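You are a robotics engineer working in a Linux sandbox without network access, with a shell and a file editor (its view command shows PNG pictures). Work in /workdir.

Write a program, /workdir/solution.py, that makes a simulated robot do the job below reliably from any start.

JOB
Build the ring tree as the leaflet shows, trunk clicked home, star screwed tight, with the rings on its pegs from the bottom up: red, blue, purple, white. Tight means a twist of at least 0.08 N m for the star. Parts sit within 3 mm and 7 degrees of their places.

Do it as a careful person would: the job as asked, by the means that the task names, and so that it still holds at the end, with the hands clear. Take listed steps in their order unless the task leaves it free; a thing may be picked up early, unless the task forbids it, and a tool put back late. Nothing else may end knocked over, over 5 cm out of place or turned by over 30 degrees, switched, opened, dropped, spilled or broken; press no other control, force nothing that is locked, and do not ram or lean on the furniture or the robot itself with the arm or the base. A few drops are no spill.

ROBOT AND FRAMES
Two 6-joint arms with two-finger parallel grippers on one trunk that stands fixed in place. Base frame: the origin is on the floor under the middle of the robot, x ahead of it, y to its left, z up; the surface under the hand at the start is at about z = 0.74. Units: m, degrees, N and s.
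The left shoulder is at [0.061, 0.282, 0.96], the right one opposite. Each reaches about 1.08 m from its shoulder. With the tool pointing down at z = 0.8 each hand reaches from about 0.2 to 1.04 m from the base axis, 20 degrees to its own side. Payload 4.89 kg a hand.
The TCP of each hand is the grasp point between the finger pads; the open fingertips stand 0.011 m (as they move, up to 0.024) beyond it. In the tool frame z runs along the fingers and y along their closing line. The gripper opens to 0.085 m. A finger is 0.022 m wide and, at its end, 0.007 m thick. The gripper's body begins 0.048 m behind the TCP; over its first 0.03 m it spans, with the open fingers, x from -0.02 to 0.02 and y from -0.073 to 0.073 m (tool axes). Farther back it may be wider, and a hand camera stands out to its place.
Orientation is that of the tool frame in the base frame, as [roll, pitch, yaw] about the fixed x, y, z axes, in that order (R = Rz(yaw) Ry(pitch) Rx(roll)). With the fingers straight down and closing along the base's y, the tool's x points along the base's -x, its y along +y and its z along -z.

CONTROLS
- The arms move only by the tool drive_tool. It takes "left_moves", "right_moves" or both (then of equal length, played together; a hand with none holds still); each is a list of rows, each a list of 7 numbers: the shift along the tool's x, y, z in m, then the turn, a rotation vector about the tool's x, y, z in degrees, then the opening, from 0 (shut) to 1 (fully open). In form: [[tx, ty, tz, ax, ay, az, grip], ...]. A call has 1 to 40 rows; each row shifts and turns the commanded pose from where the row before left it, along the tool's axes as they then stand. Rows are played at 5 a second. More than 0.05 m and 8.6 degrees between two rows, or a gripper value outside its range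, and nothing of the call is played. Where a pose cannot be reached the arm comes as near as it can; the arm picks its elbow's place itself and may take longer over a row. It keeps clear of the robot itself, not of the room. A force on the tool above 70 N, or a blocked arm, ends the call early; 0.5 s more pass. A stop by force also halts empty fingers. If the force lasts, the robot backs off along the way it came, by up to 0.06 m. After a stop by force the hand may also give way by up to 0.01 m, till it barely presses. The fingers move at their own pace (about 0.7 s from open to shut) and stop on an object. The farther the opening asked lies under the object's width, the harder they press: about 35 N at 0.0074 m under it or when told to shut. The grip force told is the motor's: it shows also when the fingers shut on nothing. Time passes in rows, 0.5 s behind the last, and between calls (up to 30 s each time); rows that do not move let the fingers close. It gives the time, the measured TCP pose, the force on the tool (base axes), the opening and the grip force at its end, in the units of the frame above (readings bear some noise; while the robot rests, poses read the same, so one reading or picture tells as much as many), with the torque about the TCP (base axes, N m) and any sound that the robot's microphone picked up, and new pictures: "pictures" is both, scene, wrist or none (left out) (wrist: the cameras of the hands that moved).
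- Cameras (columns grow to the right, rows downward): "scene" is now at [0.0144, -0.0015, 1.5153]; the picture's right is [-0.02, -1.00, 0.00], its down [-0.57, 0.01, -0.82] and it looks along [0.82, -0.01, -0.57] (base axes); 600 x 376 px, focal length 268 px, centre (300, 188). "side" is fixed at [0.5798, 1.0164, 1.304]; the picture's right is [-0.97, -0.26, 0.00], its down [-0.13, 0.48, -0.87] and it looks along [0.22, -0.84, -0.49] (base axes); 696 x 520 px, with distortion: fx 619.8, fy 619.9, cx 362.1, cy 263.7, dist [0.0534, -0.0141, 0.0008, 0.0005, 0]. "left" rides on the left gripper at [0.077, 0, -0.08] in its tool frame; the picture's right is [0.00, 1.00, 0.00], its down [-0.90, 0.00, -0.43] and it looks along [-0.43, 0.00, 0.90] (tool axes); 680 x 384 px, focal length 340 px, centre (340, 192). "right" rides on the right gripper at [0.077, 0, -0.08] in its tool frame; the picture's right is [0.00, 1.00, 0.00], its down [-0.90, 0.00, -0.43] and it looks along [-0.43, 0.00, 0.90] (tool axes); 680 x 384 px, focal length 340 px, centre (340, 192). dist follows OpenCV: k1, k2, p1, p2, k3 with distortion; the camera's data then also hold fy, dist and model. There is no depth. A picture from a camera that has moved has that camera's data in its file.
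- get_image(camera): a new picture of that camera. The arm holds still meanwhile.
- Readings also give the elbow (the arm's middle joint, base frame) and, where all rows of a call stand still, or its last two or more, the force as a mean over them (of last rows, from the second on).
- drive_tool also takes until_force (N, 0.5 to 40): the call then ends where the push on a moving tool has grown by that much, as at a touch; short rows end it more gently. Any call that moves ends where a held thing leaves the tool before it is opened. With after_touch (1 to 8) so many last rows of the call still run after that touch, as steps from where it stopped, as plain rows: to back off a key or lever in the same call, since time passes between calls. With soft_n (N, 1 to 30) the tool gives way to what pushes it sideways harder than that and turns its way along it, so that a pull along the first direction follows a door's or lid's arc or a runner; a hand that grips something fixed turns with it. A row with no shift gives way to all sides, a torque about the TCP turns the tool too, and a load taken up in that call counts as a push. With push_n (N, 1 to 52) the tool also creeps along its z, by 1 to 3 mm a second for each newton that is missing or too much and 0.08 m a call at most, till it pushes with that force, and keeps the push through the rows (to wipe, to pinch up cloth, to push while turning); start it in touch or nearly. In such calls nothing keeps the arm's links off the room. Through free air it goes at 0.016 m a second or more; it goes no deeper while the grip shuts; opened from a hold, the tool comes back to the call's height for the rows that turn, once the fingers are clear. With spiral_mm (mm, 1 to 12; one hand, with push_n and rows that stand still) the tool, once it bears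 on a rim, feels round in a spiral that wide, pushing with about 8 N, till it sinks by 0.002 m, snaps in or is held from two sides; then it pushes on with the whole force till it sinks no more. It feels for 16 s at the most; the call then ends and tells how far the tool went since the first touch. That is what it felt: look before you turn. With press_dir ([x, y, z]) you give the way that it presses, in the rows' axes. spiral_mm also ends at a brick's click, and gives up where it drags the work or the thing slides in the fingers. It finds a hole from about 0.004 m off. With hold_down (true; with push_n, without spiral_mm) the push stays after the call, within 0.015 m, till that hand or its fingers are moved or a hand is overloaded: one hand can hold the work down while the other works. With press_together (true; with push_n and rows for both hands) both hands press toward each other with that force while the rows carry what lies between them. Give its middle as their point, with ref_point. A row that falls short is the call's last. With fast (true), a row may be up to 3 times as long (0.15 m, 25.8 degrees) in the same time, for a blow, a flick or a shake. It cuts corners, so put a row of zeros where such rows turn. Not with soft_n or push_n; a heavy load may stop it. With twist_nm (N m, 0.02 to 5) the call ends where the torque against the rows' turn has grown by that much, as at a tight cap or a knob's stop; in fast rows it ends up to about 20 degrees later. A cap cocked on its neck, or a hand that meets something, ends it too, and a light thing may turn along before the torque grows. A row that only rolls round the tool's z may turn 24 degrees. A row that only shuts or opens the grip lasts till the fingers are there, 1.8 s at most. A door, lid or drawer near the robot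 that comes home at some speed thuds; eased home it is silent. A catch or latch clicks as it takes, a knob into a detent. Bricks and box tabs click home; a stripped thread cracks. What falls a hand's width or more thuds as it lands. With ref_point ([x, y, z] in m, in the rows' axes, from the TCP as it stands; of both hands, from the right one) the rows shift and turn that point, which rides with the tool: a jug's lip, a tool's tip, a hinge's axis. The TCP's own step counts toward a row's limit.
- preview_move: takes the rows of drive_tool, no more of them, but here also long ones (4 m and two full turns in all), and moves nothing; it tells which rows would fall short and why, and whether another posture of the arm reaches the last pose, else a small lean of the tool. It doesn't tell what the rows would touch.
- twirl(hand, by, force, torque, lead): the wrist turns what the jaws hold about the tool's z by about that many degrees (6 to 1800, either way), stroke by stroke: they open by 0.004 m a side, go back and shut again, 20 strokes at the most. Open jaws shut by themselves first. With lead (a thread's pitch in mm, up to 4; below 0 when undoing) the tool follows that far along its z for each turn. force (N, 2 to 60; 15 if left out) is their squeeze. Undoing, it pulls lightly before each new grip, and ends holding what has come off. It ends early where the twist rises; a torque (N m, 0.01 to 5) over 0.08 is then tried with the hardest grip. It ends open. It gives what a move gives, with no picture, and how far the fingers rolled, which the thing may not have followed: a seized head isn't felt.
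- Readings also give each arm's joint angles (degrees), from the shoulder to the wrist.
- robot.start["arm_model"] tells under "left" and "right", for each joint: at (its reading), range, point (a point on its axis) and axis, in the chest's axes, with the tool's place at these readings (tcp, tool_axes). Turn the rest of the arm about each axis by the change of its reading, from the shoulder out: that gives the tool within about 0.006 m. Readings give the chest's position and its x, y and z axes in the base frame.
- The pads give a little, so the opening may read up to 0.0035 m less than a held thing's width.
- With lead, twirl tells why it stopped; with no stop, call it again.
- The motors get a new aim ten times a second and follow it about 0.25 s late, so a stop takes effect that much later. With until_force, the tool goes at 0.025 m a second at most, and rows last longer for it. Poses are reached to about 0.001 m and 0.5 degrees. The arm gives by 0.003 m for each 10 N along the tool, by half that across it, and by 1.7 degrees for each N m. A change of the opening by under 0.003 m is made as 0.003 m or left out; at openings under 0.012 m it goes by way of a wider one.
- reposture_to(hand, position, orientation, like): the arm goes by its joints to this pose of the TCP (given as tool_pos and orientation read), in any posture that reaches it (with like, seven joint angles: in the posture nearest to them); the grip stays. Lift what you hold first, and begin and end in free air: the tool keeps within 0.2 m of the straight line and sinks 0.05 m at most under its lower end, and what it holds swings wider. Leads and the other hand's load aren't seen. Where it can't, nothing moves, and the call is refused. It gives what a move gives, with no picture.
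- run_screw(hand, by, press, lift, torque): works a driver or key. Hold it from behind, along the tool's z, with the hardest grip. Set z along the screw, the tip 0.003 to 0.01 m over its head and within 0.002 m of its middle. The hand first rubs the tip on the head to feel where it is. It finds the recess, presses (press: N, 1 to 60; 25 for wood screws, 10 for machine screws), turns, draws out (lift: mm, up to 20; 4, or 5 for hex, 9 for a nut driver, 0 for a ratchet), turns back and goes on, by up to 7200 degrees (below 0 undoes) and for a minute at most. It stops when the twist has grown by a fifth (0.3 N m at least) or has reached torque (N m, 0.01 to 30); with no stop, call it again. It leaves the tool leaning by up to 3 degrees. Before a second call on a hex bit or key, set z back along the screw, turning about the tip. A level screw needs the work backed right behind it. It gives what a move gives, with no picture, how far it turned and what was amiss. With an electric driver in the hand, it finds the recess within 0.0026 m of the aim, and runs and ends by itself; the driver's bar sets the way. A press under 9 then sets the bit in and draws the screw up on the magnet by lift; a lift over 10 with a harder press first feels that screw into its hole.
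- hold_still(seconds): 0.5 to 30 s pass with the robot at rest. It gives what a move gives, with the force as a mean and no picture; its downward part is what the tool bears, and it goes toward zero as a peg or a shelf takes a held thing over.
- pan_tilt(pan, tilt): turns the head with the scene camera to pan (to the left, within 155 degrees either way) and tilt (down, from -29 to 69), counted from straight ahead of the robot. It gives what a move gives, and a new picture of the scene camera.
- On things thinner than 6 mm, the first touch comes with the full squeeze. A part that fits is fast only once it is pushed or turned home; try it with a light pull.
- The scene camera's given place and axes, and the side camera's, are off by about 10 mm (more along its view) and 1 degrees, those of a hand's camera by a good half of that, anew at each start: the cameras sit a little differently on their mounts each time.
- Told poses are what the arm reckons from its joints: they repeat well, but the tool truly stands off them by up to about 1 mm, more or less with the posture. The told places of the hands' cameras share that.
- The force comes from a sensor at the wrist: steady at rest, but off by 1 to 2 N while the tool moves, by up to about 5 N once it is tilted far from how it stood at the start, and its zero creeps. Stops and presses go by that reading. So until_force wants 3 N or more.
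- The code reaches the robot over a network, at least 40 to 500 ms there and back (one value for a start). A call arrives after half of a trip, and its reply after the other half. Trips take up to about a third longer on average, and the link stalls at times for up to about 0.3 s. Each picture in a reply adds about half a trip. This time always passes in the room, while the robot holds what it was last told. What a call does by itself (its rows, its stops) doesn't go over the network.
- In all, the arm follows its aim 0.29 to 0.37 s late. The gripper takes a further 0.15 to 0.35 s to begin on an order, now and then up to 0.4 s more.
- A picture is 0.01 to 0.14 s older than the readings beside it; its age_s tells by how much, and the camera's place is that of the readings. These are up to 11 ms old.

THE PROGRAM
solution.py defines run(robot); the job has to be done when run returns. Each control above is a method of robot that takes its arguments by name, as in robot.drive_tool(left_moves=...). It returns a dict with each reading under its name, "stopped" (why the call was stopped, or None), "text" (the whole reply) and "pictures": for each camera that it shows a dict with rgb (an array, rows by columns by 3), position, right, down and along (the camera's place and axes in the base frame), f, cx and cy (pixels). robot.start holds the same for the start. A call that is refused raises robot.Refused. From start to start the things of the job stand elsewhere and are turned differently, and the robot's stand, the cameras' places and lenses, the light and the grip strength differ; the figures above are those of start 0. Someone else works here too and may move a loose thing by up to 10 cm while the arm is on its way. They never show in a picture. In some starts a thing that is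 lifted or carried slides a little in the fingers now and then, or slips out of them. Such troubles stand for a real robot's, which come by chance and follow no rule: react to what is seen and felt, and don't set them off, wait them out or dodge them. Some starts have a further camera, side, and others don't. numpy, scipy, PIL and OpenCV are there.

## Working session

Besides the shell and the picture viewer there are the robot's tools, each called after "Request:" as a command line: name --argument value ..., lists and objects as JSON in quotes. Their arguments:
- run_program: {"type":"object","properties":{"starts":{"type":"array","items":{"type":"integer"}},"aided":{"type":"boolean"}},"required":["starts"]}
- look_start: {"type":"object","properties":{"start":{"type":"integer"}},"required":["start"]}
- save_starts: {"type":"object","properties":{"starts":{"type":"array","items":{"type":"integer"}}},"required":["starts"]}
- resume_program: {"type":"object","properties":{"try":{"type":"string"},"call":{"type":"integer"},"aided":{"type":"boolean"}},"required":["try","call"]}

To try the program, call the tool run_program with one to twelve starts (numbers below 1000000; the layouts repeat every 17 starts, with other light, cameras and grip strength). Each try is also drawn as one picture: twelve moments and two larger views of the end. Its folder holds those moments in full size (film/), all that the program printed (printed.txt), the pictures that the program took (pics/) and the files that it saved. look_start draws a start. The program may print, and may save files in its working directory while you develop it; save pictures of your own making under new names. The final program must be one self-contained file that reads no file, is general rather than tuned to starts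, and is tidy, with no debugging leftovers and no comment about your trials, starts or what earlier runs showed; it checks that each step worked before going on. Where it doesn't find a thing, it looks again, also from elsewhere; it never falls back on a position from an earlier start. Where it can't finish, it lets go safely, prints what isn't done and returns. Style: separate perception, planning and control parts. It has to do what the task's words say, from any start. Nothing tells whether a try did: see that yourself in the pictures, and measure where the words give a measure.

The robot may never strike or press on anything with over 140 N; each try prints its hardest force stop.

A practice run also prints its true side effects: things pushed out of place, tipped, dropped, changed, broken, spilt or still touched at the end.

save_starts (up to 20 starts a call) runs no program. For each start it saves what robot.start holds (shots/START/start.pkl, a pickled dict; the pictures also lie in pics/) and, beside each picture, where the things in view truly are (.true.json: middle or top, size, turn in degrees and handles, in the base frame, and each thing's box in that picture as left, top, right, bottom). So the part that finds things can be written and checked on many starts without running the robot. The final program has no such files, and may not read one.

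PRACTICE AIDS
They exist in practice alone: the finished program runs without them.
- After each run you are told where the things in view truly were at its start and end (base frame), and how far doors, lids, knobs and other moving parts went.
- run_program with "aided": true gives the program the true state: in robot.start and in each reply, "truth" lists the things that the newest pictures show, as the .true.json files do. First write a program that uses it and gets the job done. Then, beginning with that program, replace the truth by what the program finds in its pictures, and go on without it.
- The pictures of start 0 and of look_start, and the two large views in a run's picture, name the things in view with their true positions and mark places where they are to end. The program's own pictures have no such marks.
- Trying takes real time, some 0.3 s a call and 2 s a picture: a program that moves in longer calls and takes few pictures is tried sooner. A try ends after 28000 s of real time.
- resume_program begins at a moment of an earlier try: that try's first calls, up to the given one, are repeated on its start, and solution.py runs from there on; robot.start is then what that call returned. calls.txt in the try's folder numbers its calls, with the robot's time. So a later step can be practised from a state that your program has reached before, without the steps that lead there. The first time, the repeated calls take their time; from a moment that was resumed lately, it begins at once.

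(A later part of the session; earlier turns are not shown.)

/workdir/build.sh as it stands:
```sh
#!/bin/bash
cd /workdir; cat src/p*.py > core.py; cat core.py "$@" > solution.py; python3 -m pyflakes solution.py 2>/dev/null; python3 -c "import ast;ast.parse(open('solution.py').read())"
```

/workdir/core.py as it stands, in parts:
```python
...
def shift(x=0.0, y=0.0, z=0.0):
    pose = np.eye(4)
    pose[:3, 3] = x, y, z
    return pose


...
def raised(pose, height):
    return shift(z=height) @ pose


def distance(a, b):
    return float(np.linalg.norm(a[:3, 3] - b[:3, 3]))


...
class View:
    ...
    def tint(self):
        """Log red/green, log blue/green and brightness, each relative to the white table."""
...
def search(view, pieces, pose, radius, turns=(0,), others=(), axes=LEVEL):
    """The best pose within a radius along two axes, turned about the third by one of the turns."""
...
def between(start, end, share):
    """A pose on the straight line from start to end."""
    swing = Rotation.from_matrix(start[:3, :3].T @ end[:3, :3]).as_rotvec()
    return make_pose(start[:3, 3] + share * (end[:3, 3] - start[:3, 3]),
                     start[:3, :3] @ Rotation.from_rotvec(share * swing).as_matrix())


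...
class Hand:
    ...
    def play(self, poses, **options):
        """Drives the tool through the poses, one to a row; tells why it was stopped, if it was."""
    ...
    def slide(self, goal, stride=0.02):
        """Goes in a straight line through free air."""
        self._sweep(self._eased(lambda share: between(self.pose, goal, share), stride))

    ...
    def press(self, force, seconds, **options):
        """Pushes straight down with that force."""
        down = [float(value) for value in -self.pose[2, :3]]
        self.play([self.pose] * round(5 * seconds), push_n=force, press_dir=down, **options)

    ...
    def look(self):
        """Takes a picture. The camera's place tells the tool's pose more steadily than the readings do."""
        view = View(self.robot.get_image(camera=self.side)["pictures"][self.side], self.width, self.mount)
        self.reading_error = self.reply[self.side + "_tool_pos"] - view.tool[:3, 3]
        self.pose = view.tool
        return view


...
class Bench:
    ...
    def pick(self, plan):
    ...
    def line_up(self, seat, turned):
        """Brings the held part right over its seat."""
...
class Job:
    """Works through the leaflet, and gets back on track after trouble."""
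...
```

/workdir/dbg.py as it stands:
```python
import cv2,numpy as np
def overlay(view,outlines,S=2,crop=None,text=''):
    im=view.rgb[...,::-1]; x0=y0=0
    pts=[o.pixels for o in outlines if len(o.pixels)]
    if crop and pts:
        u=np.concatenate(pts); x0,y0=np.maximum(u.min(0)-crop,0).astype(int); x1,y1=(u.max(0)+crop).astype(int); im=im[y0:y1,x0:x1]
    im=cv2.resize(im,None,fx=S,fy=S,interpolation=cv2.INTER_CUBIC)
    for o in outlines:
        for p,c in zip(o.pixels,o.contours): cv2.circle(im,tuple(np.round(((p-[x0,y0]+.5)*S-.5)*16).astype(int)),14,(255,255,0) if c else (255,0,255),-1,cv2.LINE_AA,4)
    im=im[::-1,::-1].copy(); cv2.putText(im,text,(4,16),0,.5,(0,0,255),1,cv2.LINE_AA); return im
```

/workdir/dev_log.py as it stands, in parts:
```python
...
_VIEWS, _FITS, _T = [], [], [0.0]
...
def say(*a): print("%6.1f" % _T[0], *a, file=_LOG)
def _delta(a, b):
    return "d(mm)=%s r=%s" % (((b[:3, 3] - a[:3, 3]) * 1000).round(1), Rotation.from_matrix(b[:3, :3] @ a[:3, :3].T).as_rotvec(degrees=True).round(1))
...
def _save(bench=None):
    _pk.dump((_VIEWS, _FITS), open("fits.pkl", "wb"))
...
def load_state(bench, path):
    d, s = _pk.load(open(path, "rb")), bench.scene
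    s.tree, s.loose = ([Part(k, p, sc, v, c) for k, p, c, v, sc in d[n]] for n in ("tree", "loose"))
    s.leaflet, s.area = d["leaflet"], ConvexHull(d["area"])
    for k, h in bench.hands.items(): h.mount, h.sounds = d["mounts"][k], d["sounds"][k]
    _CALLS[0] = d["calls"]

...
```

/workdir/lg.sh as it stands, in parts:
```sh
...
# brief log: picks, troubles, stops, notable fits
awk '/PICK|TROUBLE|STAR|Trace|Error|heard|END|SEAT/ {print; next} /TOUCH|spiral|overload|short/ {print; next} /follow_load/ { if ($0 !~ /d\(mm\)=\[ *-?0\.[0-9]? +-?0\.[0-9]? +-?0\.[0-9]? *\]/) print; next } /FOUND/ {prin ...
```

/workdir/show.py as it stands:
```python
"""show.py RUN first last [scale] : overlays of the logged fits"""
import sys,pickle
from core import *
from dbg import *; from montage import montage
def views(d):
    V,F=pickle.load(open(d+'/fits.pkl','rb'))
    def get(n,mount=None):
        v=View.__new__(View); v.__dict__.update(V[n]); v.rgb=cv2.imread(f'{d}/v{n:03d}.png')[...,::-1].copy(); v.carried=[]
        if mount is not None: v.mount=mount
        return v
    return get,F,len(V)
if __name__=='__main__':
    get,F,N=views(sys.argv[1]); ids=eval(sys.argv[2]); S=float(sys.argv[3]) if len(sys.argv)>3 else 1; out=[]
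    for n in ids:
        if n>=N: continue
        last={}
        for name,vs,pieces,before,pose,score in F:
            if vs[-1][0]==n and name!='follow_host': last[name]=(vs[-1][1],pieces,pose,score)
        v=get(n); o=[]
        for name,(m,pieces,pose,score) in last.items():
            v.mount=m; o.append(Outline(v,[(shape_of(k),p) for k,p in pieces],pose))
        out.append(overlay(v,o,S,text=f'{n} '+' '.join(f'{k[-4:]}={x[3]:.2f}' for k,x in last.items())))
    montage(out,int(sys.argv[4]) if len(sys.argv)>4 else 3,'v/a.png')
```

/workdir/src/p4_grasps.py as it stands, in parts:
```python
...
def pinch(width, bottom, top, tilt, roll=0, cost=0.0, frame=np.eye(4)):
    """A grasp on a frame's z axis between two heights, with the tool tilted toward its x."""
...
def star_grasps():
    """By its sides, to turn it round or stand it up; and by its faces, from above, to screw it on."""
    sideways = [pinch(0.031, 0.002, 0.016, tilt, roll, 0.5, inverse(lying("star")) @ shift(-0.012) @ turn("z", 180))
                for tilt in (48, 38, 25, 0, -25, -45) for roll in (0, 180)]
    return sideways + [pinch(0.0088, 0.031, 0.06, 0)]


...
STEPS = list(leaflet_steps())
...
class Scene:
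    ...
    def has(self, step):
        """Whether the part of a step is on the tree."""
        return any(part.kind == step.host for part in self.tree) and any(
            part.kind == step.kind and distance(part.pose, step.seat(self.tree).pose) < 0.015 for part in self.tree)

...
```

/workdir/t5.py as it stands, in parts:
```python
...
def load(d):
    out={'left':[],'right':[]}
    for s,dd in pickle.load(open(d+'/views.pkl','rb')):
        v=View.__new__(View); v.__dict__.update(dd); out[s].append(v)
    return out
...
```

```bash
cd /workdir && cat > ctx.sh <<'EOF'
#!/bin/bash
# ctx.sh RUN pattern before [after]
grep -B$3 -A${4:-0} "$2" runs/$1/log.txt | sed 's/{.until_force.: /{/; s/ (left hand)//; s/ (right hand)//; s/   */ /g; s/ Tz.*w / w /; s/stop: None //; s/\[ /[/g; s/ re \[.*\] w/ w/' | cut -c1-${5:-135}
EOF
chmod +x ctx.sh; ./ctx.sh 018_start20 "tree isn't" 4; ./ctx.sh 018_start17 "out of reach" 3 | head; awk '$1>1560 && $1<1720' runs/018_start17/log.txt | grep -v "look [lr] v.*w 0.08" | sed 's/{.until_force.: /{/; s/   */ /g; s/ Tz.*w / w /; s/stop: None //; s/ re \[.*\] w/ w/' | cut -c1-150
```

```text
1070.3 play l 2 {} off [0. 0. 0.1] z 0.0242 F [0.3 -0.8 1. ] w 0.0299 
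1076.6 look l v152 call 441 d(mm)=[0.6 -0.4 0.1] r=[-0.1 0.2 0.3] w 0.0299
1076.6 follow_load top bough v [152] sc 0.60 sn 0.52 n 106 d(mm)=[0.1 0.1 0.1] r=[0. -0. 0.]
1076.6 follow_tree base v [152] sc 0.39 sn 0.29 n 139 d(mm)=[-0.1 -0. 0. ] r=[-0. 0. 0.]
1076.6 TROUBLE the tree isn't where it was
--
1238.2 play l 2 {} off [-0.2 -0.3 -0.1] z 0.3024 F [-0.2 -1.1 0.8] w 0.0263 
1240.4 look l v178 call 514 d(mm)=[0.2 0.1 -0.5] r=[0. 0. 0.] w 0.0263
1240.4 presence star v178 0.66 
1240.4 follow_tree base v [178] sc 0.42 sn 0.28 n 166 d(mm)=[-0.3 -0.7 0.1] r=[0. -0. -0.]
1240.4 TROUBLE the tree isn't where it was
 163.7 look r v22 call 60 d(mm)=[0.1 0.3 0.8] r=[0.1 -0.1 0.3] w 0.0321
 163.7 presence trunk v22 0.77 
 163.7 follow_tree base v [22] sc 0.86 sn 0.88 n 241 d(mm)=[-0.1 0. -0. ] r=[-0. -0. -0.]
 163.7 TROUBLE the top of the trunk is out of reach
1560.5 follow_tree base v [213, 214] sc 0.73 sn 0.51 n 155 d(mm)=[ 0.1 -0.1 -0.1] r=[ 0. 0. -0.1]
1560.5 FOUND v [211, 212, 213, 214, 215, 216, 217, 218] 2 top bough 0.707 0.412 s0.71; star 0.767 -0.204 s0.68
1560.5 PICK top bough [0.707 0.412] left tilt 0 cam low at [-0. 0. 0.026] cost 0.1 to trunk call 622
1579.3 look l v219 call 625 d(mm)=[-0.3 0.3 -1. ] r=[0.1 0.2 0. ] w 0.048
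1579.3 locate top bough v [219] sc 0.84 sn 0.65 n 124 d(mm)=[-0.6 0.2 -0.4] r=[0. 0. 0.6]
1584.0 play l 11 {6.0} off [-0.2 0. 0.1] z 0.0253 F [-0.3 -1.1 0. ] w 0.048 
1584.0 look l v220 call 627 d(mm)=[-0. 0.2 0.3] r=[ 0. 0.2 -0. ] w 0.048
1584.0 presence top bough v220 0.72 
1586.0 play l 2 {} off [0. 0. 0.1] z 0.0255 F [-0.5 -1.1 0.3] w 0.03 
1592.8 look l v221 call 631 d(mm)=[-0.5 0.6 1.6] r=[-0.2 -0.2 -0.1] w 0.03
1592.8 follow_load top bough v [221] sc 0.65 sn 0.57 n 106 d(mm)=[-0. 0.2 -0.2] r=[ 0. 0. -0.]
1592.8 follow_tree base v [221] sc 0.55 sn 0.36 n 147 d(mm)=[-0.1 0.1 -0.1] r=[-0. 0. 0.1]
1595.8 look l v222 call 633 d(mm)=[-0.6 0.9 0.1] r=[-0.1 -0.2 -0.1] w 0.03
1595.8 follow_load top bough v [222] sc 0.65 sn 0.53 n 106 d(mm)=[ 0. 0. -0.] r=[ 0. 0. -0.]
1595.8 follow_tree base v [221, 222] sc 0.54 sn 0.36 n 149 d(mm)=[-0.3 0.1 -0.1] r=[-0. 0. 0.]
1601.8 play l 18 {6.0} off [ 0.1 -0.4 -0.4] z 0.2603 F [-0.2 -0.7 0.3] w 0.03 
1604.0 play l 7 {6.0} off [ 0.1 -0.3 0.5] z 0.2532 F [-0.4 -1.1 2.3] w 0.03 
1605.6 play l 2 {} off [ 0.2 -0.2 -0.5] z 0.2522 F [-0.4 -1.3 0. ] w 0.048 
1607.9 look l v223 call 638 d(mm)=[ 0.5 -0.1 -0.9] r=[-0.1 0.1 0.2] w 0.048
1607.9 presence top bough v223 0.90 
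1607.9 follow_tree base v [223] sc 0.50 sn 0.38 n 142 d(mm)=[ 0.2 0.1 -0.1] r=[-0. 0. 0.]
1607.9 follow_bough top bough v [223] sc 0.91 sn 0.54 n 104 d(mm)=[ 0.2 -0.2 -0.3] r=[0. 0. 0.2]
1607.9 PICK star [ 0.767 -0.204] right tilt 61 cam high at [-0. 0.016 0.024] cost 3.1 to [ 0.706 -0.143] call 638
1622.8 look r v224 call 641 d(mm)=[ 1. 0.3 -0.5] r=[ 0.2 -0.1 -0.3] w 0.0491
1622.8 locate star v [224] sc 0.55 sn 0.46 n 128 d(mm)=[-0.9 -0.4 0. ] r=[-0. -0. 1.3]
1627.3 play r 11 {6.0} off [-0. 0. 0.4] z 0.0280 F [-0.1 0.6 -0.6] w 0.0491 
1627.3 look r v225 call 643 d(mm)=[-0.3 0.3 0.4] r=[-0.3 -0.1 -0. ] w 0.0491
1627.3 presence star v225 0.40 
1629.6 play r 2 {} off [ 0. -0.1 0.2] z 0.0282 F [ 0. 0.5 -0.3] w 0.0323 
1637.5 look r v226 call 647 d(mm)=[-0.1 -0.9 0.7] r=[0.1 0.2 0.1] w 0.0323
1637.5 follow_load star v [226] sc 0.22 sn 0.25 n 125 d(mm)=[-0. 0.1 -0. ] r=[ 0.1 -0. 0. ]
1640.1 look r v227 call 649 d(mm)=[-0. 0.1 -0.3] r=[0.1 0.2 0.1] w 0.0323
1640.1 follow_load star v [227] sc 0.20 sn 0.20 n 124 d(mm)=[-0. 0. -0.] r=[0. 0. 0.]
1642.9 play r 6 {6.0} off [-0.2 0.2 1.3] z 0.0239 F [ 0.2 -0.8 4.1] w 0.0323 
1644.7 play r 2 {} off [-0.1 0.2 0.2] z 0.0228 F [ 0. -1. 0.5] w 0.0489 
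1646.9 PICK star [ 0.706 -0.143] left tilt 0 cam low at [0. 0. 0.055] cost 0.1 to trunk call 652
1652.2 play r 21 {} off [-1.2 -0.1 -1.7] z 0.3583 F [ 0.4 -0.4 -0.1] w 0.0489 {'heard': 'thud'}
1659.1 look l v228 call 655 d(mm)=[-0.1 0.3 -0.4] r=[0.1 0.2 0.1] w 0.0267
1659.1 locate star v [228] sc 0.00 sn 0.00 n 0 d(mm)=[0. 0. 0.] r=[0. 0. 0.]
1659.1 TROUBLE the star isn't where it was
1689.6 follow_tree base v [231, 232] sc 0.72 sn 0.52 n 153 d(mm)=[ 0.2 -0.2 0.1] r=[ 0. 0. -0.1]
1689.6 FOUND v [229, 230, 231, 232, 233, 234, 235, 236] 1 star 0.649 -0.234 s0.56
1689.6 PICK star [ 0.649 -0.234] right tilt 99 cam high at [-0. 0.013 0.016] cost 4.5 to [ 0.717 -0.248] call 672
1710.5 look r v237 call 674 d(mm)=[ 1.4 0.4 -0.1] r=[ 0.1 -0. -0.2] w 0.0489
1710.5 locate star v [237] sc 0.73 sn 0.55 n 123 d(mm)=[-0.1 -0.5 0.1] r=[-0. 0. 0.4]
1715.2 play r 11 {6.0} off [0.2 0.1 0.3] z 0.0259 F [ 0.2 -0.2 0.3] w 0.0489 
1715.2 look r v238 call 676 d(mm)=[-0. 0.2 0.3] r=[ 0.1 0. -0.1] w 0.0489
1715.2 presence star v238 0.61 
1717.2 play r 2 {} off [ 0.1 -0.1 0.1] z 0.0259 F [ 0.4 -0.3 0.7] w 0.0323 
```

```bash
cd /workdir && awk '$1>1700 && $1<1900' runs/018_start17/log.txt | grep -v "look [lr] v.*w 0.08" | grep "PICK\|heard\|TROUB\|follow_load\|locate" | sed 's/{.until_force.: /{/; s/   */ /g; s/ Tz.*w / w /; s/stop: None //; s/ re \[.*\] w/ w/' | cut -c1-130; python3 show.py runs/018_start17 "[224,225,226,227,238,240]" 1 3
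```

```text
1710.5 locate star v [237] sc 0.73 sn 0.55 n 123 d(mm)=[-0.1 -0.5 0.1] r=[-0. 0. 0.4]
1724.5 follow_load star v [239] sc 0.57 sn 0.50 n 131 d(mm)=[-0.1 -0.1 -0. ] r=[ 0. 0. -0.]
1727.0 follow_load star v [240] sc 0.56 sn 0.46 n 131 d(mm)=[-0.1 -0. -0. ] r=[ 0. -0. -0.]
1734.0 PICK star [ 0.69 -0.232] right tilt 61 cam high at [-0. 0.016 0.024] cost 2.8 to [ 0.706 -0.173] call 685
1737.6 locate star v [241] sc 0.60 sn 0.45 n 128 d(mm)=[ 0.3 -0.5 -0.3] r=[ 0. 0. -1.3]
1753.3 follow_load star v [243] sc 0.22 sn 0.24 n 124 d(mm)=[ 0.1 0.2 -0.1] r=[ 0. 0. -0.]
1755.9 follow_load star v [244] sc 0.18 sn 0.20 n 124 d(mm)=[ 0.1 0.1 -0. ] r=[ 0. 0. -0.]
1762.7 PICK star [ 0.706 -0.173] left tilt 0 cam low at [0. 0. 0.055] cost 0.1 to trunk call 698
1767.9 play r 21 {} off [-0.9 0.7 -0.7] z 0.3593 F [ 0.6 -0.3 -0.1] w 0.0489 {'heard': 'thud'}
1774.9 locate star v [245] sc 0.00 sn 0.00 n 0 d(mm)=[0. 0. 0.] r=[0. 0. 0.]
1774.9 TROUBLE the star isn't where it was
1803.4 PICK star [ 0.728 -0.272] right tilt 99 cam low at [-0. 0.013 0.016] cost 4.7 to [ 0.706 -0.308] call 716
1820.6 locate star v [253] sc 0.67 sn 0.50 n 134 d(mm)=[-0.8 -1. -0.1] r=[0. 0. 1.]
1835.8 follow_load star v [255] sc 0.69 sn 0.43 n 105 d(mm)=[0.1 0. 0. ] r=[-0.1 0. 0. ]
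1838.5 follow_load star v [256] sc 0.65 sn 0.34 n 105 d(mm)=[0. 0. 0.] r=[-0.1 0. 0. ]
1845.2 PICK star [ 0.706 -0.276] right tilt 61 cam high at [-0. 0.016 0.024] cost 2.8 to [ 0.706 -0.158] call 729
1854.8 locate star v [257] sc 0.55 sn 0.41 n 130 d(mm)=[-0.3 -1.3 -0.2] r=[0. 0. 0.2]
1871.9 follow_load star v [259] sc 0.24 sn 0.22 n 125 d(mm)=[-0. 0.4 -0.2] r=[0. 0. 0.]
1874.6 follow_load star v [260] sc 0.19 sn 0.12 n 125 d(mm)=[-0. 0.3 -0.1] r=[0. 0. 0.]
1881.3 PICK star [ 0.706 -0.158] left tilt 0 cam low at [0. 0. 0.055] cost 0.1 to trunk call 742
1886.5 play r 21 {} off [-1.9 0.6 -1.2] z 0.3588 F [ 0.2 -0.3 -0.2] w 0.0489 {'heard': 'thud'}
1893.6 locate star v [261] sc 0.00 sn 0.00 n 0 d(mm)=[0. 0. 0.] r=[0. 0. 0.]
1893.6 TROUBLE the star isn't where it was
```

View /workdir/v/a.png

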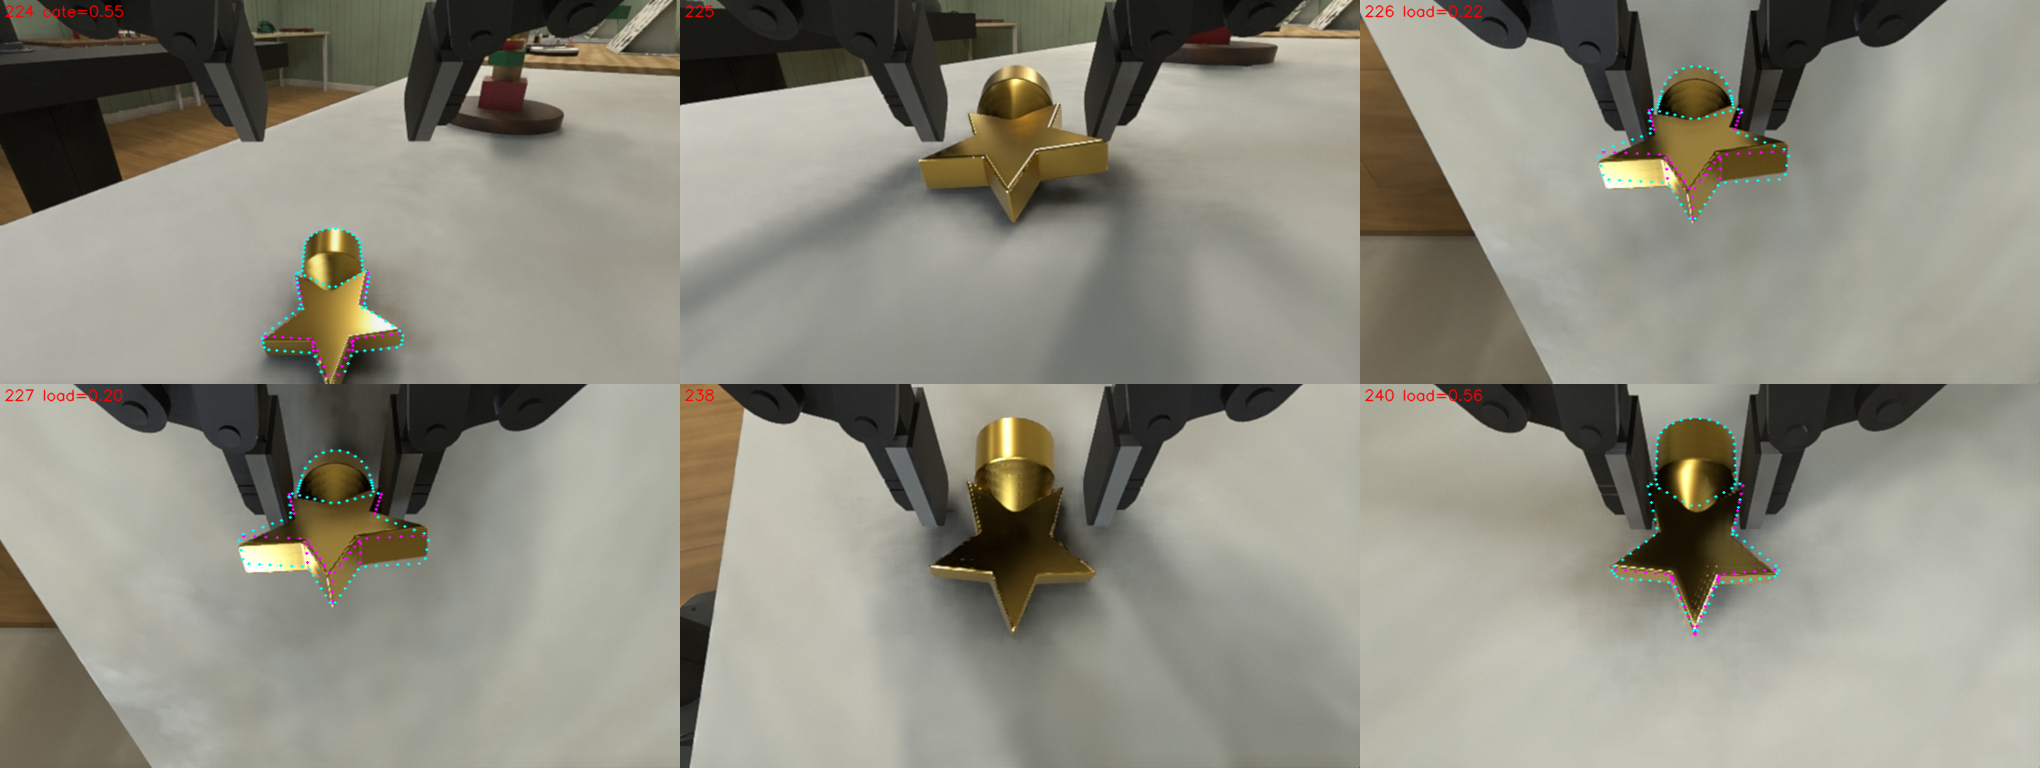

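```bash
cd /workdir && python3 - <<'EOF'
from show import *
np.set_printoptions(precision=2,suppress=True)
for run,n,pts in (('018_start21',32,dict(top=(345,330),top2=(345,220),other=(500,235),wall=(30,20),wall2=(330,30),table=(200,300))),('018_start21',29,dict(top=(45,375),wall=(200,130),wall2=(650,100),wall3=(340,40),table=(200,340),bead=(330,140)))):
    get,F,N=views('runs/'+run); v=get(n); print(v.size,v.focal); k=v.size[0]/680
    for name,(x,y) in pts.items(): print(name,v.tint[int(y*k),int(x*k)],v.rgb[int(y*k),int(x*k)])
EOF
cat dbg.py; python3 show.py runs/018_start19 "[63,64,65,66]" 1.2 2
```

```text
[680 384] 339.6
top [-0.02 -0.01  0.8 ] [164 154 138]
top2 [0.   0.01 1.12] [212 195 175]
other [ 0.22 -0.4   0.65] [158 116  67]
wall [ 0.   -0.06  0.46] [90 83 69]
wall2 [-0.24 -0.14  0.51] [ 85 102  78]
table [ 0.16 -0.3   0.81] [183 143  92]
[680 384] 339.6
top [-0.1  -0.09  0.51] [90 95 78]
wall [0.   0.01 0.93] [175 167 153]
wall2 [ 0.   -0.01  1.26] [229 219 197]
wall3 [ 0.22 -0.31  0.41] [95 72 46]
table [-0.1  -0.1   0.56] [ 98 104  84]
bead [-0.03 -0.16  0.37] [52 52 35]
import cv2,numpy as np
def overlay(view,outlines,S=2,crop=None,text=''):
    im=view.rgb[...,::-1]; x0=y0=0
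    pts=[o.pixels for o in outlines if len(o.pixels)]
    if crop and pts:
        u=np.concatenate(pts); x0,y0=np.maximum(u.min(0)-crop,0).astype(int); x1,y1=(u.max(0)+crop).astype(int); im=im[y0:y1,x0:x1]
    im=cv2.resize(im,None,fx=S,fy=S,interpolation=cv2.INTER_CUBIC)
    for o in outlines:
        for p,c in zip(o.pixels,o.contours): cv2.circle(im,tuple(np.round(((p-[x0,y0]+.5)*S-.5)*16).astype(int)),14,(255,255,0) if c else (255,0,255),-1,cv2.LINE_AA,4)
    im=im[::-1,::-1].copy(); cv2.putText(im,text,(4,16),0,.5,(0,0,255),1,cv2.LINE_AA); return im
```

View /workdir/v/a.png

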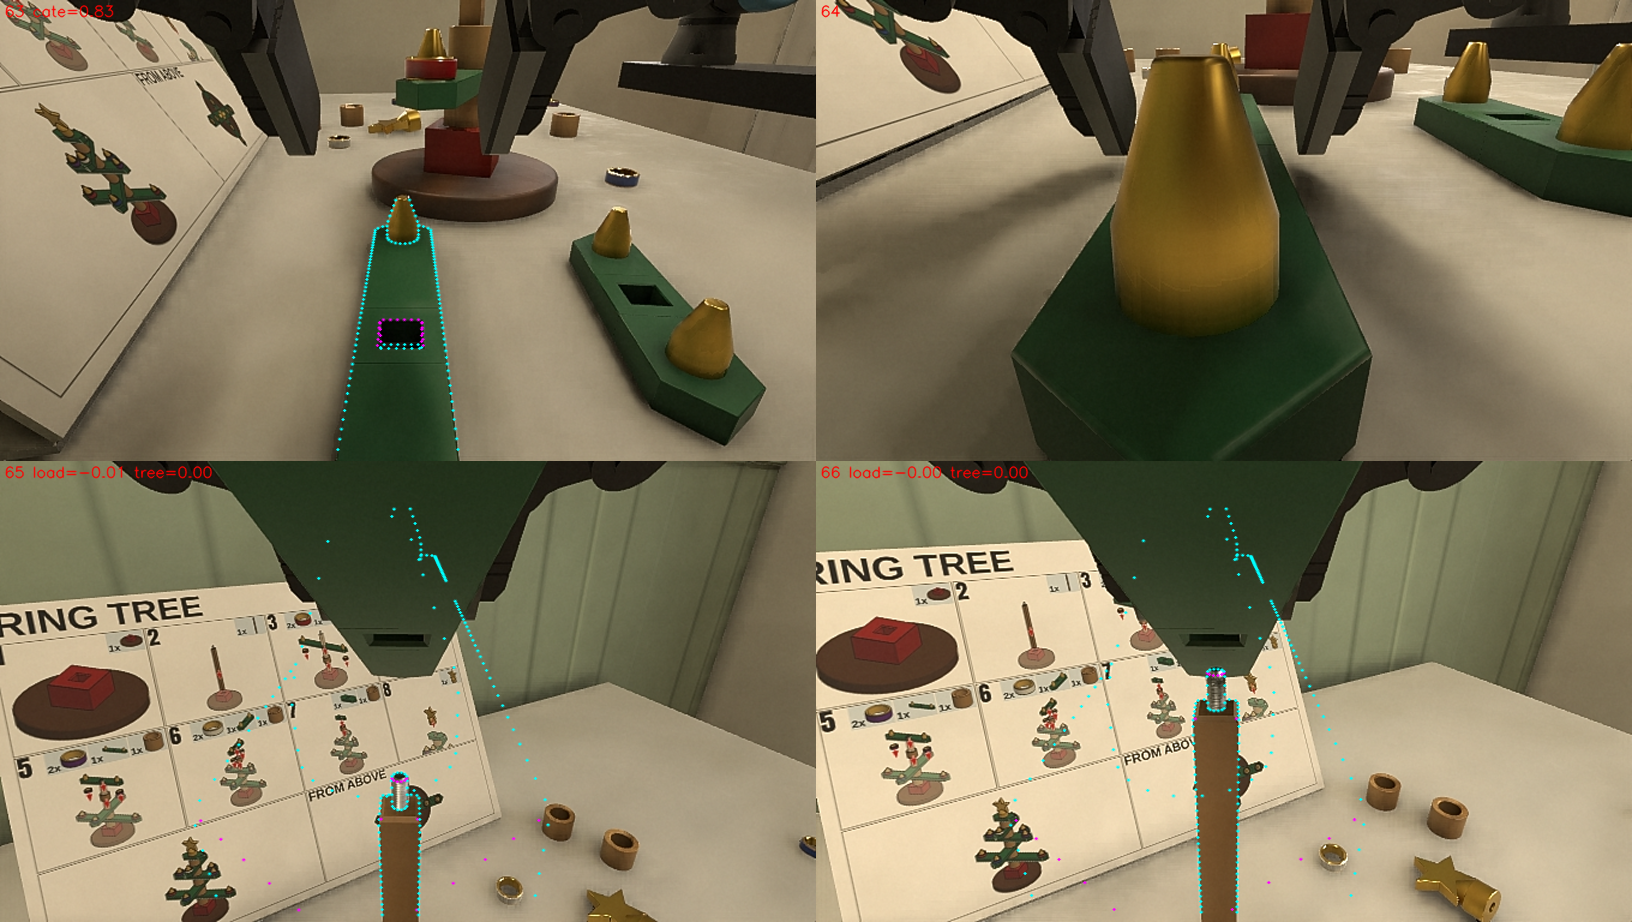

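```bash
cd /workdir && cat > picks.py <<'EOF'
import sys,re
for run in sys.argv[2:]:
    cur=None
    for l in open(f'runs/{run}/log.txt'):
        if 'PICK' in l:
            if cur and re.search(sys.argv[1],cur[:30]): print(cur)
            m=re.search(r'PICK (.*?) \[.*?\] (\w)\w+ tilt (\d+) cam (\w+) at \[\s*(\S+)',l); cur=f'{m[1]} {run[-2:]} t{l.split()[0][:-2]} {m[2]} {m[3]}{m[4][0]} x{m[5]}:'
        elif not cur: continue
        elif 'follow_load' in l:
            m=re.search(r'v \[(\d+)\] sc (\S+) sn (\S+).*d\(mm\)=\[(.*?)\] r=\[(.*?)\]',l)
            d=sum(float(x)**2 for x in m[4].split())**.5; r=sum(float(x)**2 for x in m[5].split())**.5
            cur+=f' v{m[1]}={m[2]}/{m[3]}'+(f'({d:.1f}mm,{r:.0f}d)' if d>.7 or r>.7 else '')
        elif 'TOUCH' in l: cur+=' T%.0f'%float(re.search(r'off \[(.*?)\]',l)[1].split()[2])
        elif 'spiral' in l: cur+=' SPIRAL'
        elif 'TROUBLE' in l: cur+=' !'+l.split('TROUBLE')[1].strip()[-22:]
    if re.search(sys.argv[1],cur[:30]): print(cur)
EOF
python3 picks.py bough 015_start1 018_start17 018_start19 018_start20;  python3 picks.py "bead|trunk" 018_start17 018_start19 018_start20
```

```text
longest bough t1 t237 l 15l x-0.059: v36=0.63/0.64 v37=0.64/0.65 !it took too many moves
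long bough t1 t456 l 40l x-0.008: !s now the measured one
long bough t1 t502 l 40l x-0.008: v77=0.57/0.50 v78=0.57/0.51 !it took too many moves
medium bough t1 t664 l 0l x-0.04: !s now the measured one
medium bough t1 t715 l 0l x-0.04: !ugh isn't where it was
medium bough t1 t760 l 0l x-0.04: v117=0.62/0.52 v118=0.65/0.49 !it took too many moves
short bough t1 t915 l 0l x-0.: v137=0.50/0.41 v138=0.50/0.38 !it took too many moves
top bough t1 t1114 l 0l x-0.: v167=0.61/0.59 v168=0.61/0.53
longest bough 17 t291 l 40l x-0.008: v39=0.62/0.67 v40=0.60/0.69 T3 T162 T162 T163 !st bough won't go down v41=0.63/0.69 v42=0.29/0.39 v43=0.30/0.41
longest bough 17 t385 l 40l x-0.008: v54=0.63/0.70 v55=0.64/0.72
long bough 17 t569 l 0l x-0.: v75=0.66/0.71(3.4mm,0d) v76=0.70/0.64
long bough 17 t609 l 40l x-0.008: v79=0.65/0.60 v80=0.66/0.59 T124 T124 T123 !ng bough won't go down v81=0.66/0.60 v82=0.54/0.47 v83=0.55/0.55
long bough 17 t683 l 40l x-0.008: v94=0.58/0.55 v95=0.58/0.56 v96=0.58/0.58 T122 T122
medium bough 17 t855 l 0l x-0.04: v115=0.83/0.53(4.5mm,4d) v116=0.86/0.51
short bough 17 t1158 l 0l x-0.: v159=0.66/0.50 v160=0.65/0.47 v161=0.66/0.47
top bough 17 t1324 l 0l x-0.: v182=0.75/0.66(2.2mm,0d) v183=0.73/0.57 T8 T8 T8 !op bough won't go down v184=0.77/0.62 v185=0.74/0.69 v186=0.74/0.60
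top bough 17 t1408 l 0l x-0.: !s now the measured one
top bough 17 t1469 l 15l x-0.004: v206=0.78/0.70(3.3mm,2d) v207=0.82/0.68 T9 T9 T9 !op bough won't go down v208=0.79/0.70 v209=0.82/0.73 v210=0.87/0.57
top bough 17 t1560 l 0l x-0.: v221=0.65/0.57 v222=0.65/0.53
longest bough 19 t183 l 40l x-0.008: v30=0.53/0.82 v31=0.57/0.83
long bough 19 t408 l 40l x-0.008: v65=-0.01/0.02 v66=-0.00/0.03 T11 T11 T11 SPIRAL T121 T121 T120 !ng bough won't go down v67=-0.00/0.02 v68=-0.01/0.01 v69=0.01/0.00
long bough 19 t494 l 40l x-0.008: v80=0.68/0.68 v81=0.65/0.62
medium bough 19 t648 l 0l x-0.04: v100=0.74/0.58 v101=0.76/0.51
short bough 19 t793 l 0l x-0.: v120=0.66/0.47 v121=0.65/0.46
top bough 19 t945 l 0l x-0.: v140=0.78/0.64 v141=0.73/0.58
longest bough 20 t236 l 40l x-0.008: v36=0.53/0.53 v37=0.54/0.62
long bough 20 t506 l 40l x-0.008: v75=0.49/0.55 v76=0.49/0.54
medium bough 20 t766 l 0l x-0.04: v110=0.52/0.45 v111=0.55/0.47
short bough 20 t919 l 0l x-0.012: v131=0.62/0.42 v132=0.60/0.41
top bough 20 t1058 l 0l x-0.: v152=0.60/0.52 !ree isn't where it was v153=0.60/0.52 v154=0.62/0.63 v155=0.65/0.54
top bough 20 t1118 l 0l x-0.: v166=0.50/0.46 v167=0.54/0.45
trunk 17 t111 r 45l x-0.02: v18=0.57/0.63 v19=0.75/0.85 v20=0.81/0.80 v21=0.80/0.86 ! trunk is out of reach T5
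bead 17 t239 r 40l x-0.008: v34=0.66/0.42 v35=0.66/0.52 T85 T65 T58 T58 T14
bead 17 t532 r 40l x-0.008: v70=0.65/0.43 v71=0.63/0.47
bead 17 t817 l 40l x-0.008: v110=0.70/0.49 v111=0.66/0.43
bead 17 t1121 l 40l x-0.008: v154=0.83/0.50 v155=0.77/0.53
bead 17 t1281 r 40l x-0.008: v176=0.65/0.51 v177=0.68/0.52 v178=0.65/0.45
trunk 19 t95 l 45l x-0.02: v18=0.60/0.70 v19=0.91/0.94 v20=0.79/0.83 T5
bead 19 t146 l 40l x-0.008: v25=0.73/0.63 v26=0.78/0.60
bead 19 t282 l 40l x-0.008: v45=0.75/0.46 v46=0.78/0.47 T3 T3 T142 T142 !the bead won't go down v47=0.95/0.57(3.9mm,20d) v48=0.74/0.51 v49=0.86/0.39
bead 19 t354 l 40l x-0.008: v60=0.77/0.61 v61=0.80/0.64
bead 19 t613 l 40l x-0.008: v95=0.73/0.62 v96=0.79/0.56
bead 19 t748 r 47l x-0.008: v115=0.92/0.75 v116=0.84/0.76 T74 T59 T57
bead 19 t904 l 40l x-0.008: v135=0.70/0.63 v136=0.72/0.61
trunk 20 t62 l 45l x-0.02: v14=0.57/0.64 v15=0.80/0.87 v16=0.74/0.82 T6
bead 20 t132 l 40l x-0.008: !'t between the fingers
bead 20 t173 l 40l x-0.008: v31=0.67/0.46 v32=0.65/0.49
bead 20 t356 l 40l x-0.008: v54=0.72/0.54 v55=0.73/0.55 T144 T144 T143 T142 !the bead won't go down v56=0.71/0.59(1.9mm,8d) v57=0.74/0.63 v58=0.75/0.54
bead 20 t443 l 40l x-0.008: v69=0.61/0.44 v70=0.75/0.57 v71=0.75/0.54
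bead 20 t615 l 40l x-0.008: v90=0.74/0.51 v91=0.79/0.39 T3 !the bead won't go down v92=0.69/0.52 v93=0.66/0.48 v94=0.80/0.36
bead 20 t700 l 40l x-0.008: v105=0.72/0.50 v106=0.74/0.52 T1
bead 20 t873 l 40l x-0.008: v125=0.72/0.54 v126=0.76/0.58 v127=0.73/0.52 T43 T25 T13 T4
bead 20 t1022 l 0l x-0.: v147=0.60/0.48(2.2mm,2d) v148=0.56/0.41
```

```bash
cd /workdir && grep PICK runs/018_start17/log.txt | head -5 | cut -c1-140; grep PICK runs/018_start20/log.txt | sed -n 2,4p | cut -c1-140
python3 - <<'EOF'
def sub(path, old, new):
    s = open(path).read()
    assert s.count(old) == 1, (path, old, s.count(old))
    open(path, 'w').write(s.replace(old, new))
sub('src/p4_grasps.py', '''    return sideways + [pinch(0.0088, 0.031, 0.06, 0)]''', '''    return [replace(grasp, opening=0.066) for grasp in sideways] + [pinch(0.0088, 0.031, 0.06, 0)]''')
EOF
cat > dev_e3.py <<'EOF'

def run(robot):
    job = Job(robot); b, s = job.bench, job.scene
    try:
        load_state(b, STATE)
        step = next(st for st in STEPS if not s.has(st))
        plan = s.plan(step); b.pick(plan)
        seat, hand = plan.seat, b.load.hand
        def rows(goal, pitch, **o):
            n = max(1, math.ceil(distance(hand.pose, goal) / pitch))
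            return hand.play([between(hand.pose, goal, (k + 1) / n) for k in range(n)], **o)
        def left(goal): return (hand.height - goal[2, 3]) * 1000
        def A(goal, pitch=0.0012, **o):
            out = []
            for _ in range(3):
                st = rows(raised(goal, 0.02), pitch, until_force=10, **o); out.append("%.0f" % left(goal))
                if not st: break
            return out
        def B(goal): return A(goal, 0.0025)
        def C(goal): return A(goal, 0.0025, soft_n=2)
        def D(goal, **o):
            out = []
            for _ in range(5):
                if left(goal) < 60: break
                hand.press(12, 3, **o); out.append("%.0f" % left(goal))
            return out
        def E(goal): return D(goal, soft_n=2)
        for off in ((0, 0), (0.0012, 0), (0, 0.0012), (-0.001, -0.001)):
            for m in (A, B, C, D, E):
                b.line_up(seat, plan.turned)
                goal = shift(*off) @ seat.pose @ plan.turned @ b.load.grasp.pose
                hand.slide(raised(goal, seat.entry + 0.008)); hand.look(); hand.slide(raised(goal, seat.entry + 0.003)); f0 = hand.force; t0 = _T[0]
                try: out = m(goal)
                except Trouble as t: out = str(t)
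                say("RESULT", m.__name__, off, out, "t %.0f" % (_T[0] - t0), "dF", (hand.force - f0).round(1), _delta(goal, hand.measured_pose))
                hand.pose = hand.measured_pose
                top = raised(hand.pose, goal[2, 3] + seat.entry + 0.015 - hand.height)
                n = 0
                while rows(top, 0.002, until_force=10) and n < 6: n += 1
                say("RESULT    up stalls", n)
    except Exception:
        say(_tb.format_exc())
    _save()
EOF
echo 'STATE="/workdir/runs/018_start17/s100.pkl"' > dev_state.py; ls runs/018_start17/s*.pkl | head -5
```

```text
  63.6 PICK star [0.99  0.035] left tilt 124 cam low at [-0.     0.015  0.01 ] cost 6.3 to [ 0.751 -0.177] call 27
 111.4 PICK trunk [ 0.662 -0.12 ] right tilt 45 cam low at [-0.02 -0.    0.1 ] cost 0.6 to base call 40
 239.9 PICK bead [0.655 0.146] right tilt 40 cam low at [-0.008  0.     0.031] cost 0.7 to trunk call 85
 291.7 PICK longest bough [0.747 0.472] left tilt 40 cam low at [-0.008  0.     0.027] cost 0.9 to trunk call 106
 385.3 PICK longest bough [0.707 0.427] left tilt 40 cam low at [-0.008  0.     0.027] cost 1.0 to trunk call 147
 132.7 PICK bead [0.795 0.047] left tilt 40 cam low at [-0.008  0.     0.031] cost 0.7 to trunk call 50
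 173.8 PICK bead [0.752 0.092] left tilt 40 cam low at [-0.008  0.     0.031] cost 0.7 to trunk call 72
 236.6 PICK longest bough [0.63  0.536] left tilt 40 cam low at [-0.008  0.     0.027] cost 0.8 to trunk call 88
runs/018_start17/s027.pkl
runs/018_start17/s040.pkl
runs/018_start17/s085.pkl
runs/018_start17/s106.pkl
runs/018_start17/s147.pkl
```

```bash
cd /workdir && echo 'STATE="/workdir/runs/018_start17/s106.pkl"' > dev_state.py && ./build.sh dev_log.py dev_state.py dev_e3.py
```

```text
(no output)
```

Request:
resume_program --try "018_start17" --call 106

```text
start 17: the program ran to its end; ended at 952 s after 254 calls; force stops 0; side effects: rt bough0 is still touched; picture: runs/019_start17/film.png
truly, at the start (base frame, m): tree base middle [0.78, 0.178, 0.765], turned -85.0 degrees; wooden bead middle [0.911, 0.078, 0.753], turned -81.0 degrees; longest bough middle [0.747, 0.473, 0.757], turned 63.0 degrees; red ring middle [0.845, -0.06, 0.745], turned 49.0 degrees; red ring middle [0.834, 0.014, 0.745], turned -19.0 degrees; wooden bead middle [0.741, -0.111, 0.753], turned -74.0 degrees; long bough middle [0.94, 0.244, 0.757], turned 62.0 degrees; blue ring middle [0.649, 0.047, 0.745], turned 132.0 degrees; blue ring middle [0.923, -0.11, 0.745], turned -24.0 degrees; wooden bead middle [0.657, 0.146, 0.753], turned 13.0 degrees; medium bough middle [0.607, 0.441, 0.757], turned -108.0 degrees; purple ring middle [0.593, 0.113, 0.745], turned 79.0 degrees; purple ring middle [0.701, -0.312, 0.745], turned -128.0 degrees; wooden bead middle [0.751, -0.041, 0.753], turned 137.0 degrees; short bough middle [0.892, 0.45, 0.757], turned 104.0 degrees; white ring middle [0.805, -0.112, 0.745], turned -6.0 degrees
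truly, at the end (base frame, m): tree base middle [0.78, 0.178, 0.765], turned -85.0 degrees; wooden bead middle [0.911, 0.078, 0.753], turned -81.0 degrees; longest bough middle [0.779, 0.175, 1.026], turned -85.0 degrees; red ring middle [0.845, -0.06, 0.745], turned 49.0 degrees; red ring middle [0.834, 0.014, 0.745], turned -19.0 degrees; wooden bead middle [0.741, -0.111, 0.753], turned -74.0 degrees; long bough middle [0.94, 0.244, 0.757], turned 62.0 degrees; blue ring middle [0.649, 0.047, 0.745], turned 132.0 degrees; blue ring middle [0.923, -0.11, 0.745], turned -24.0 degrees; wooden bead middle [0.779, 0.177, 0.803], turned 28.0 degrees; medium bough middle [0.607, 0.441, 0.757], turned -108.0 degrees; purple ring middle [0.593, 0.113, 0.745], turned 79.0 degrees; purple ring middle [0.701, -0.312, 0.745], turned -128.0 degrees; wooden bead middle [0.751, -0.041, 0.753], turned 137.0 degrees; short bough middle [0.892, 0.45, 0.757], turned 104.0 degrees; white ring middle [0.805, -0.112, 0.745], turned -6.0 degrees
```

```bash
cd /workdir; grep "RESULT\|TROUBLE\|Error" runs/019_start17/log.txt | sed 's/  */ /g' | cut -c1-150 | paste - - | sed 's/ *[0-9.]* RESULT//g'; grep follow_load runs/019_start17/log.txt | awk '{print $7,$9}' | tr '\n' ';'
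```

```text
 A (0, 0) ['163', '163', '163'] t 9 dF [0.2 0.3 1.1] d(mm)=[ -0.3 0.4 163.2] r=[-0.1 -0.2 0.2]	 up stalls 0
 B (0, 0) ['161', '160', '23'] t 17 dF [ 1.1 -7.8 3.8] d(mm)=[ 0.1 -1.4 22.8] r=[-0.1 -0.4 0. ]	 up stalls 0
 C (0, 0) ['161', '159', '20'] t 17 dF [ 0.1 -0.3 0.1] d(mm)=[ 0.9 -2.6 20. ] r=[-0.4 -0. 0.1]	 up stalls 0
 D (0, 0) ['160', '158', '82', '44'] t 15 dF [ 4.7 -5.9 5.2] d(mm)=[-0.3 -1.3 43.6] r=[-0.5 -0.5 -0.2]	 up stalls 0
 E (0, 0) ['109', '31'] t 8 dF [ 0.1 -2.6 1. ] d(mm)=[-0. -2.3 30.8] r=[-0.1 0. 0.2]	 up stalls 0
 A (0.0012, 0) ['162', '161', '161'] t 9 dF [ 0.2 -2.4 1.7] d(mm)=[ -0.1 -0.4 161.5] r=[-0.5 -0.6 0.3]	 up stalls 0
 B (0.0012, 0) ['160', '160', '160'] t 6 dF [ 0. -2.6 1.7] d(mm)=[ -0.5 -1.5 160. ] r=[-0.3 -0.2 0.2]	 up stalls 0
 C (0.0012, 0) ['20'] t 14 dF [-0.5 -0.2 0.1] d(mm)=[-0.2 -2.3 20.3] r=[-0.1 -0.3 0.2]	 up stalls 0
 D (0.0012, 0) ['160', '81', '20'] t 12 dF [ 0.8 -6.7 2.8] d(mm)=[-0.8 -2.1 19.5] r=[-0.4 -0.3 -0.2]	 up stalls 0
 E (0.0012, 0) ['134', '55'] t 8 dF [-0.7 -0.5 0.1] d(mm)=[-0.4 -2.3 54.6] r=[-0.6 0.4 0.3]	 up stalls 0
 A (0, 0.0012) ['163', '163', '163'] t 8 dF [ 0.1 -0.2 1.8] d(mm)=[ -0.3 0.9 162.7] r=[-0.2 -0.2 0.2]	 up stalls 0
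 B (0, 0.0012) ['163', '163', '163'] t 6 dF [-0.1 -0.5 0.5] d(mm)=[ -0. 0.8 162.9] r=[-0.3 -0.3 -0.4]	 up stalls 0
 C (0, 0.0012) ['163', '163', '163'] t 6 dF [-0.4 0.8 1.7] d(mm)=[ 0.1 0.2 162.6] r=[-1.5 -0.7 -0. ]	 up stalls 0
 D (0, 0.0012) ['163', '163', '163', '163', '163'] t 19 dF [-0.4 0.4 12.7] d(mm)=[ 0.2 0.3 163. ] r=[-0.2 -0.2 -0.1]	 up stalls 0
 E (0, 0.0012) ['162', '162', '162', '162', '162'] t 19 dF [-0.6 0.8 12.9] d(mm)=[ 0.5 0.9 162. ] r=[-1.6 -0.2 -0.1]	 up stalls 0
 A (-0.001, -0.001) ['161', '160', '160'] t 9 dF [ 0. -2.4 0.9] d(mm)=[ 0.3 -0.3 160.4] r=[-0.4 -0.4 -0. ]	 up stalls 0
 B (-0.001, -0.001) ['161', '161', '161'] t 6 dF [ 0.3 -3.2 1.9] d(mm)=[ -0.2 -0.3 160.5] r=[-0.4 -0.2 0. ]	 up stalls 0
 C (-0.001, -0.001) ['160', '160', '20'] t 17 dF [ 0.3 -0.9 0. ] d(mm)=[ 1.1 -1.4 19.9] r=[ 0.1 -0.1 -0. ]	 up stalls 0
 D (-0.001, -0.001) ['110', '38'] t 8 dF [ 2. -3.5 2. ] d(mm)=[ 0.6 -1.2 37.9] r=[-0.2 -0.4 -0. ]	 up stalls 0
 E (-0.001, -0.001) ['121', '40'] t 8 dF [ 1.1 -0.3 -0.5] d(mm)=[ 0.7 -1.3 40.5] r=[-0.4 -0.1 0. ]	 up stalls 0
sc sn;sc sn;sc sn;sc sn;sc sn;sc sn;sc sn;sc sn;sc sn;sc sn;sc sn;sc sn;sc sn;sc sn;sc sn;sc sn;sc sn;sc sn;sc sn;sc sn;sc sn;sc sn;sc sn;sc sn;sc sn;sc sn;sc sn;sc sn;sc sn;sc sn;sc sn;sc sn;sc sn;sc sn;sc sn;sc sn;sc sn;sc sn;sc sn;sc sn;sc sn;sc sn;sc sn;sc sn;
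```

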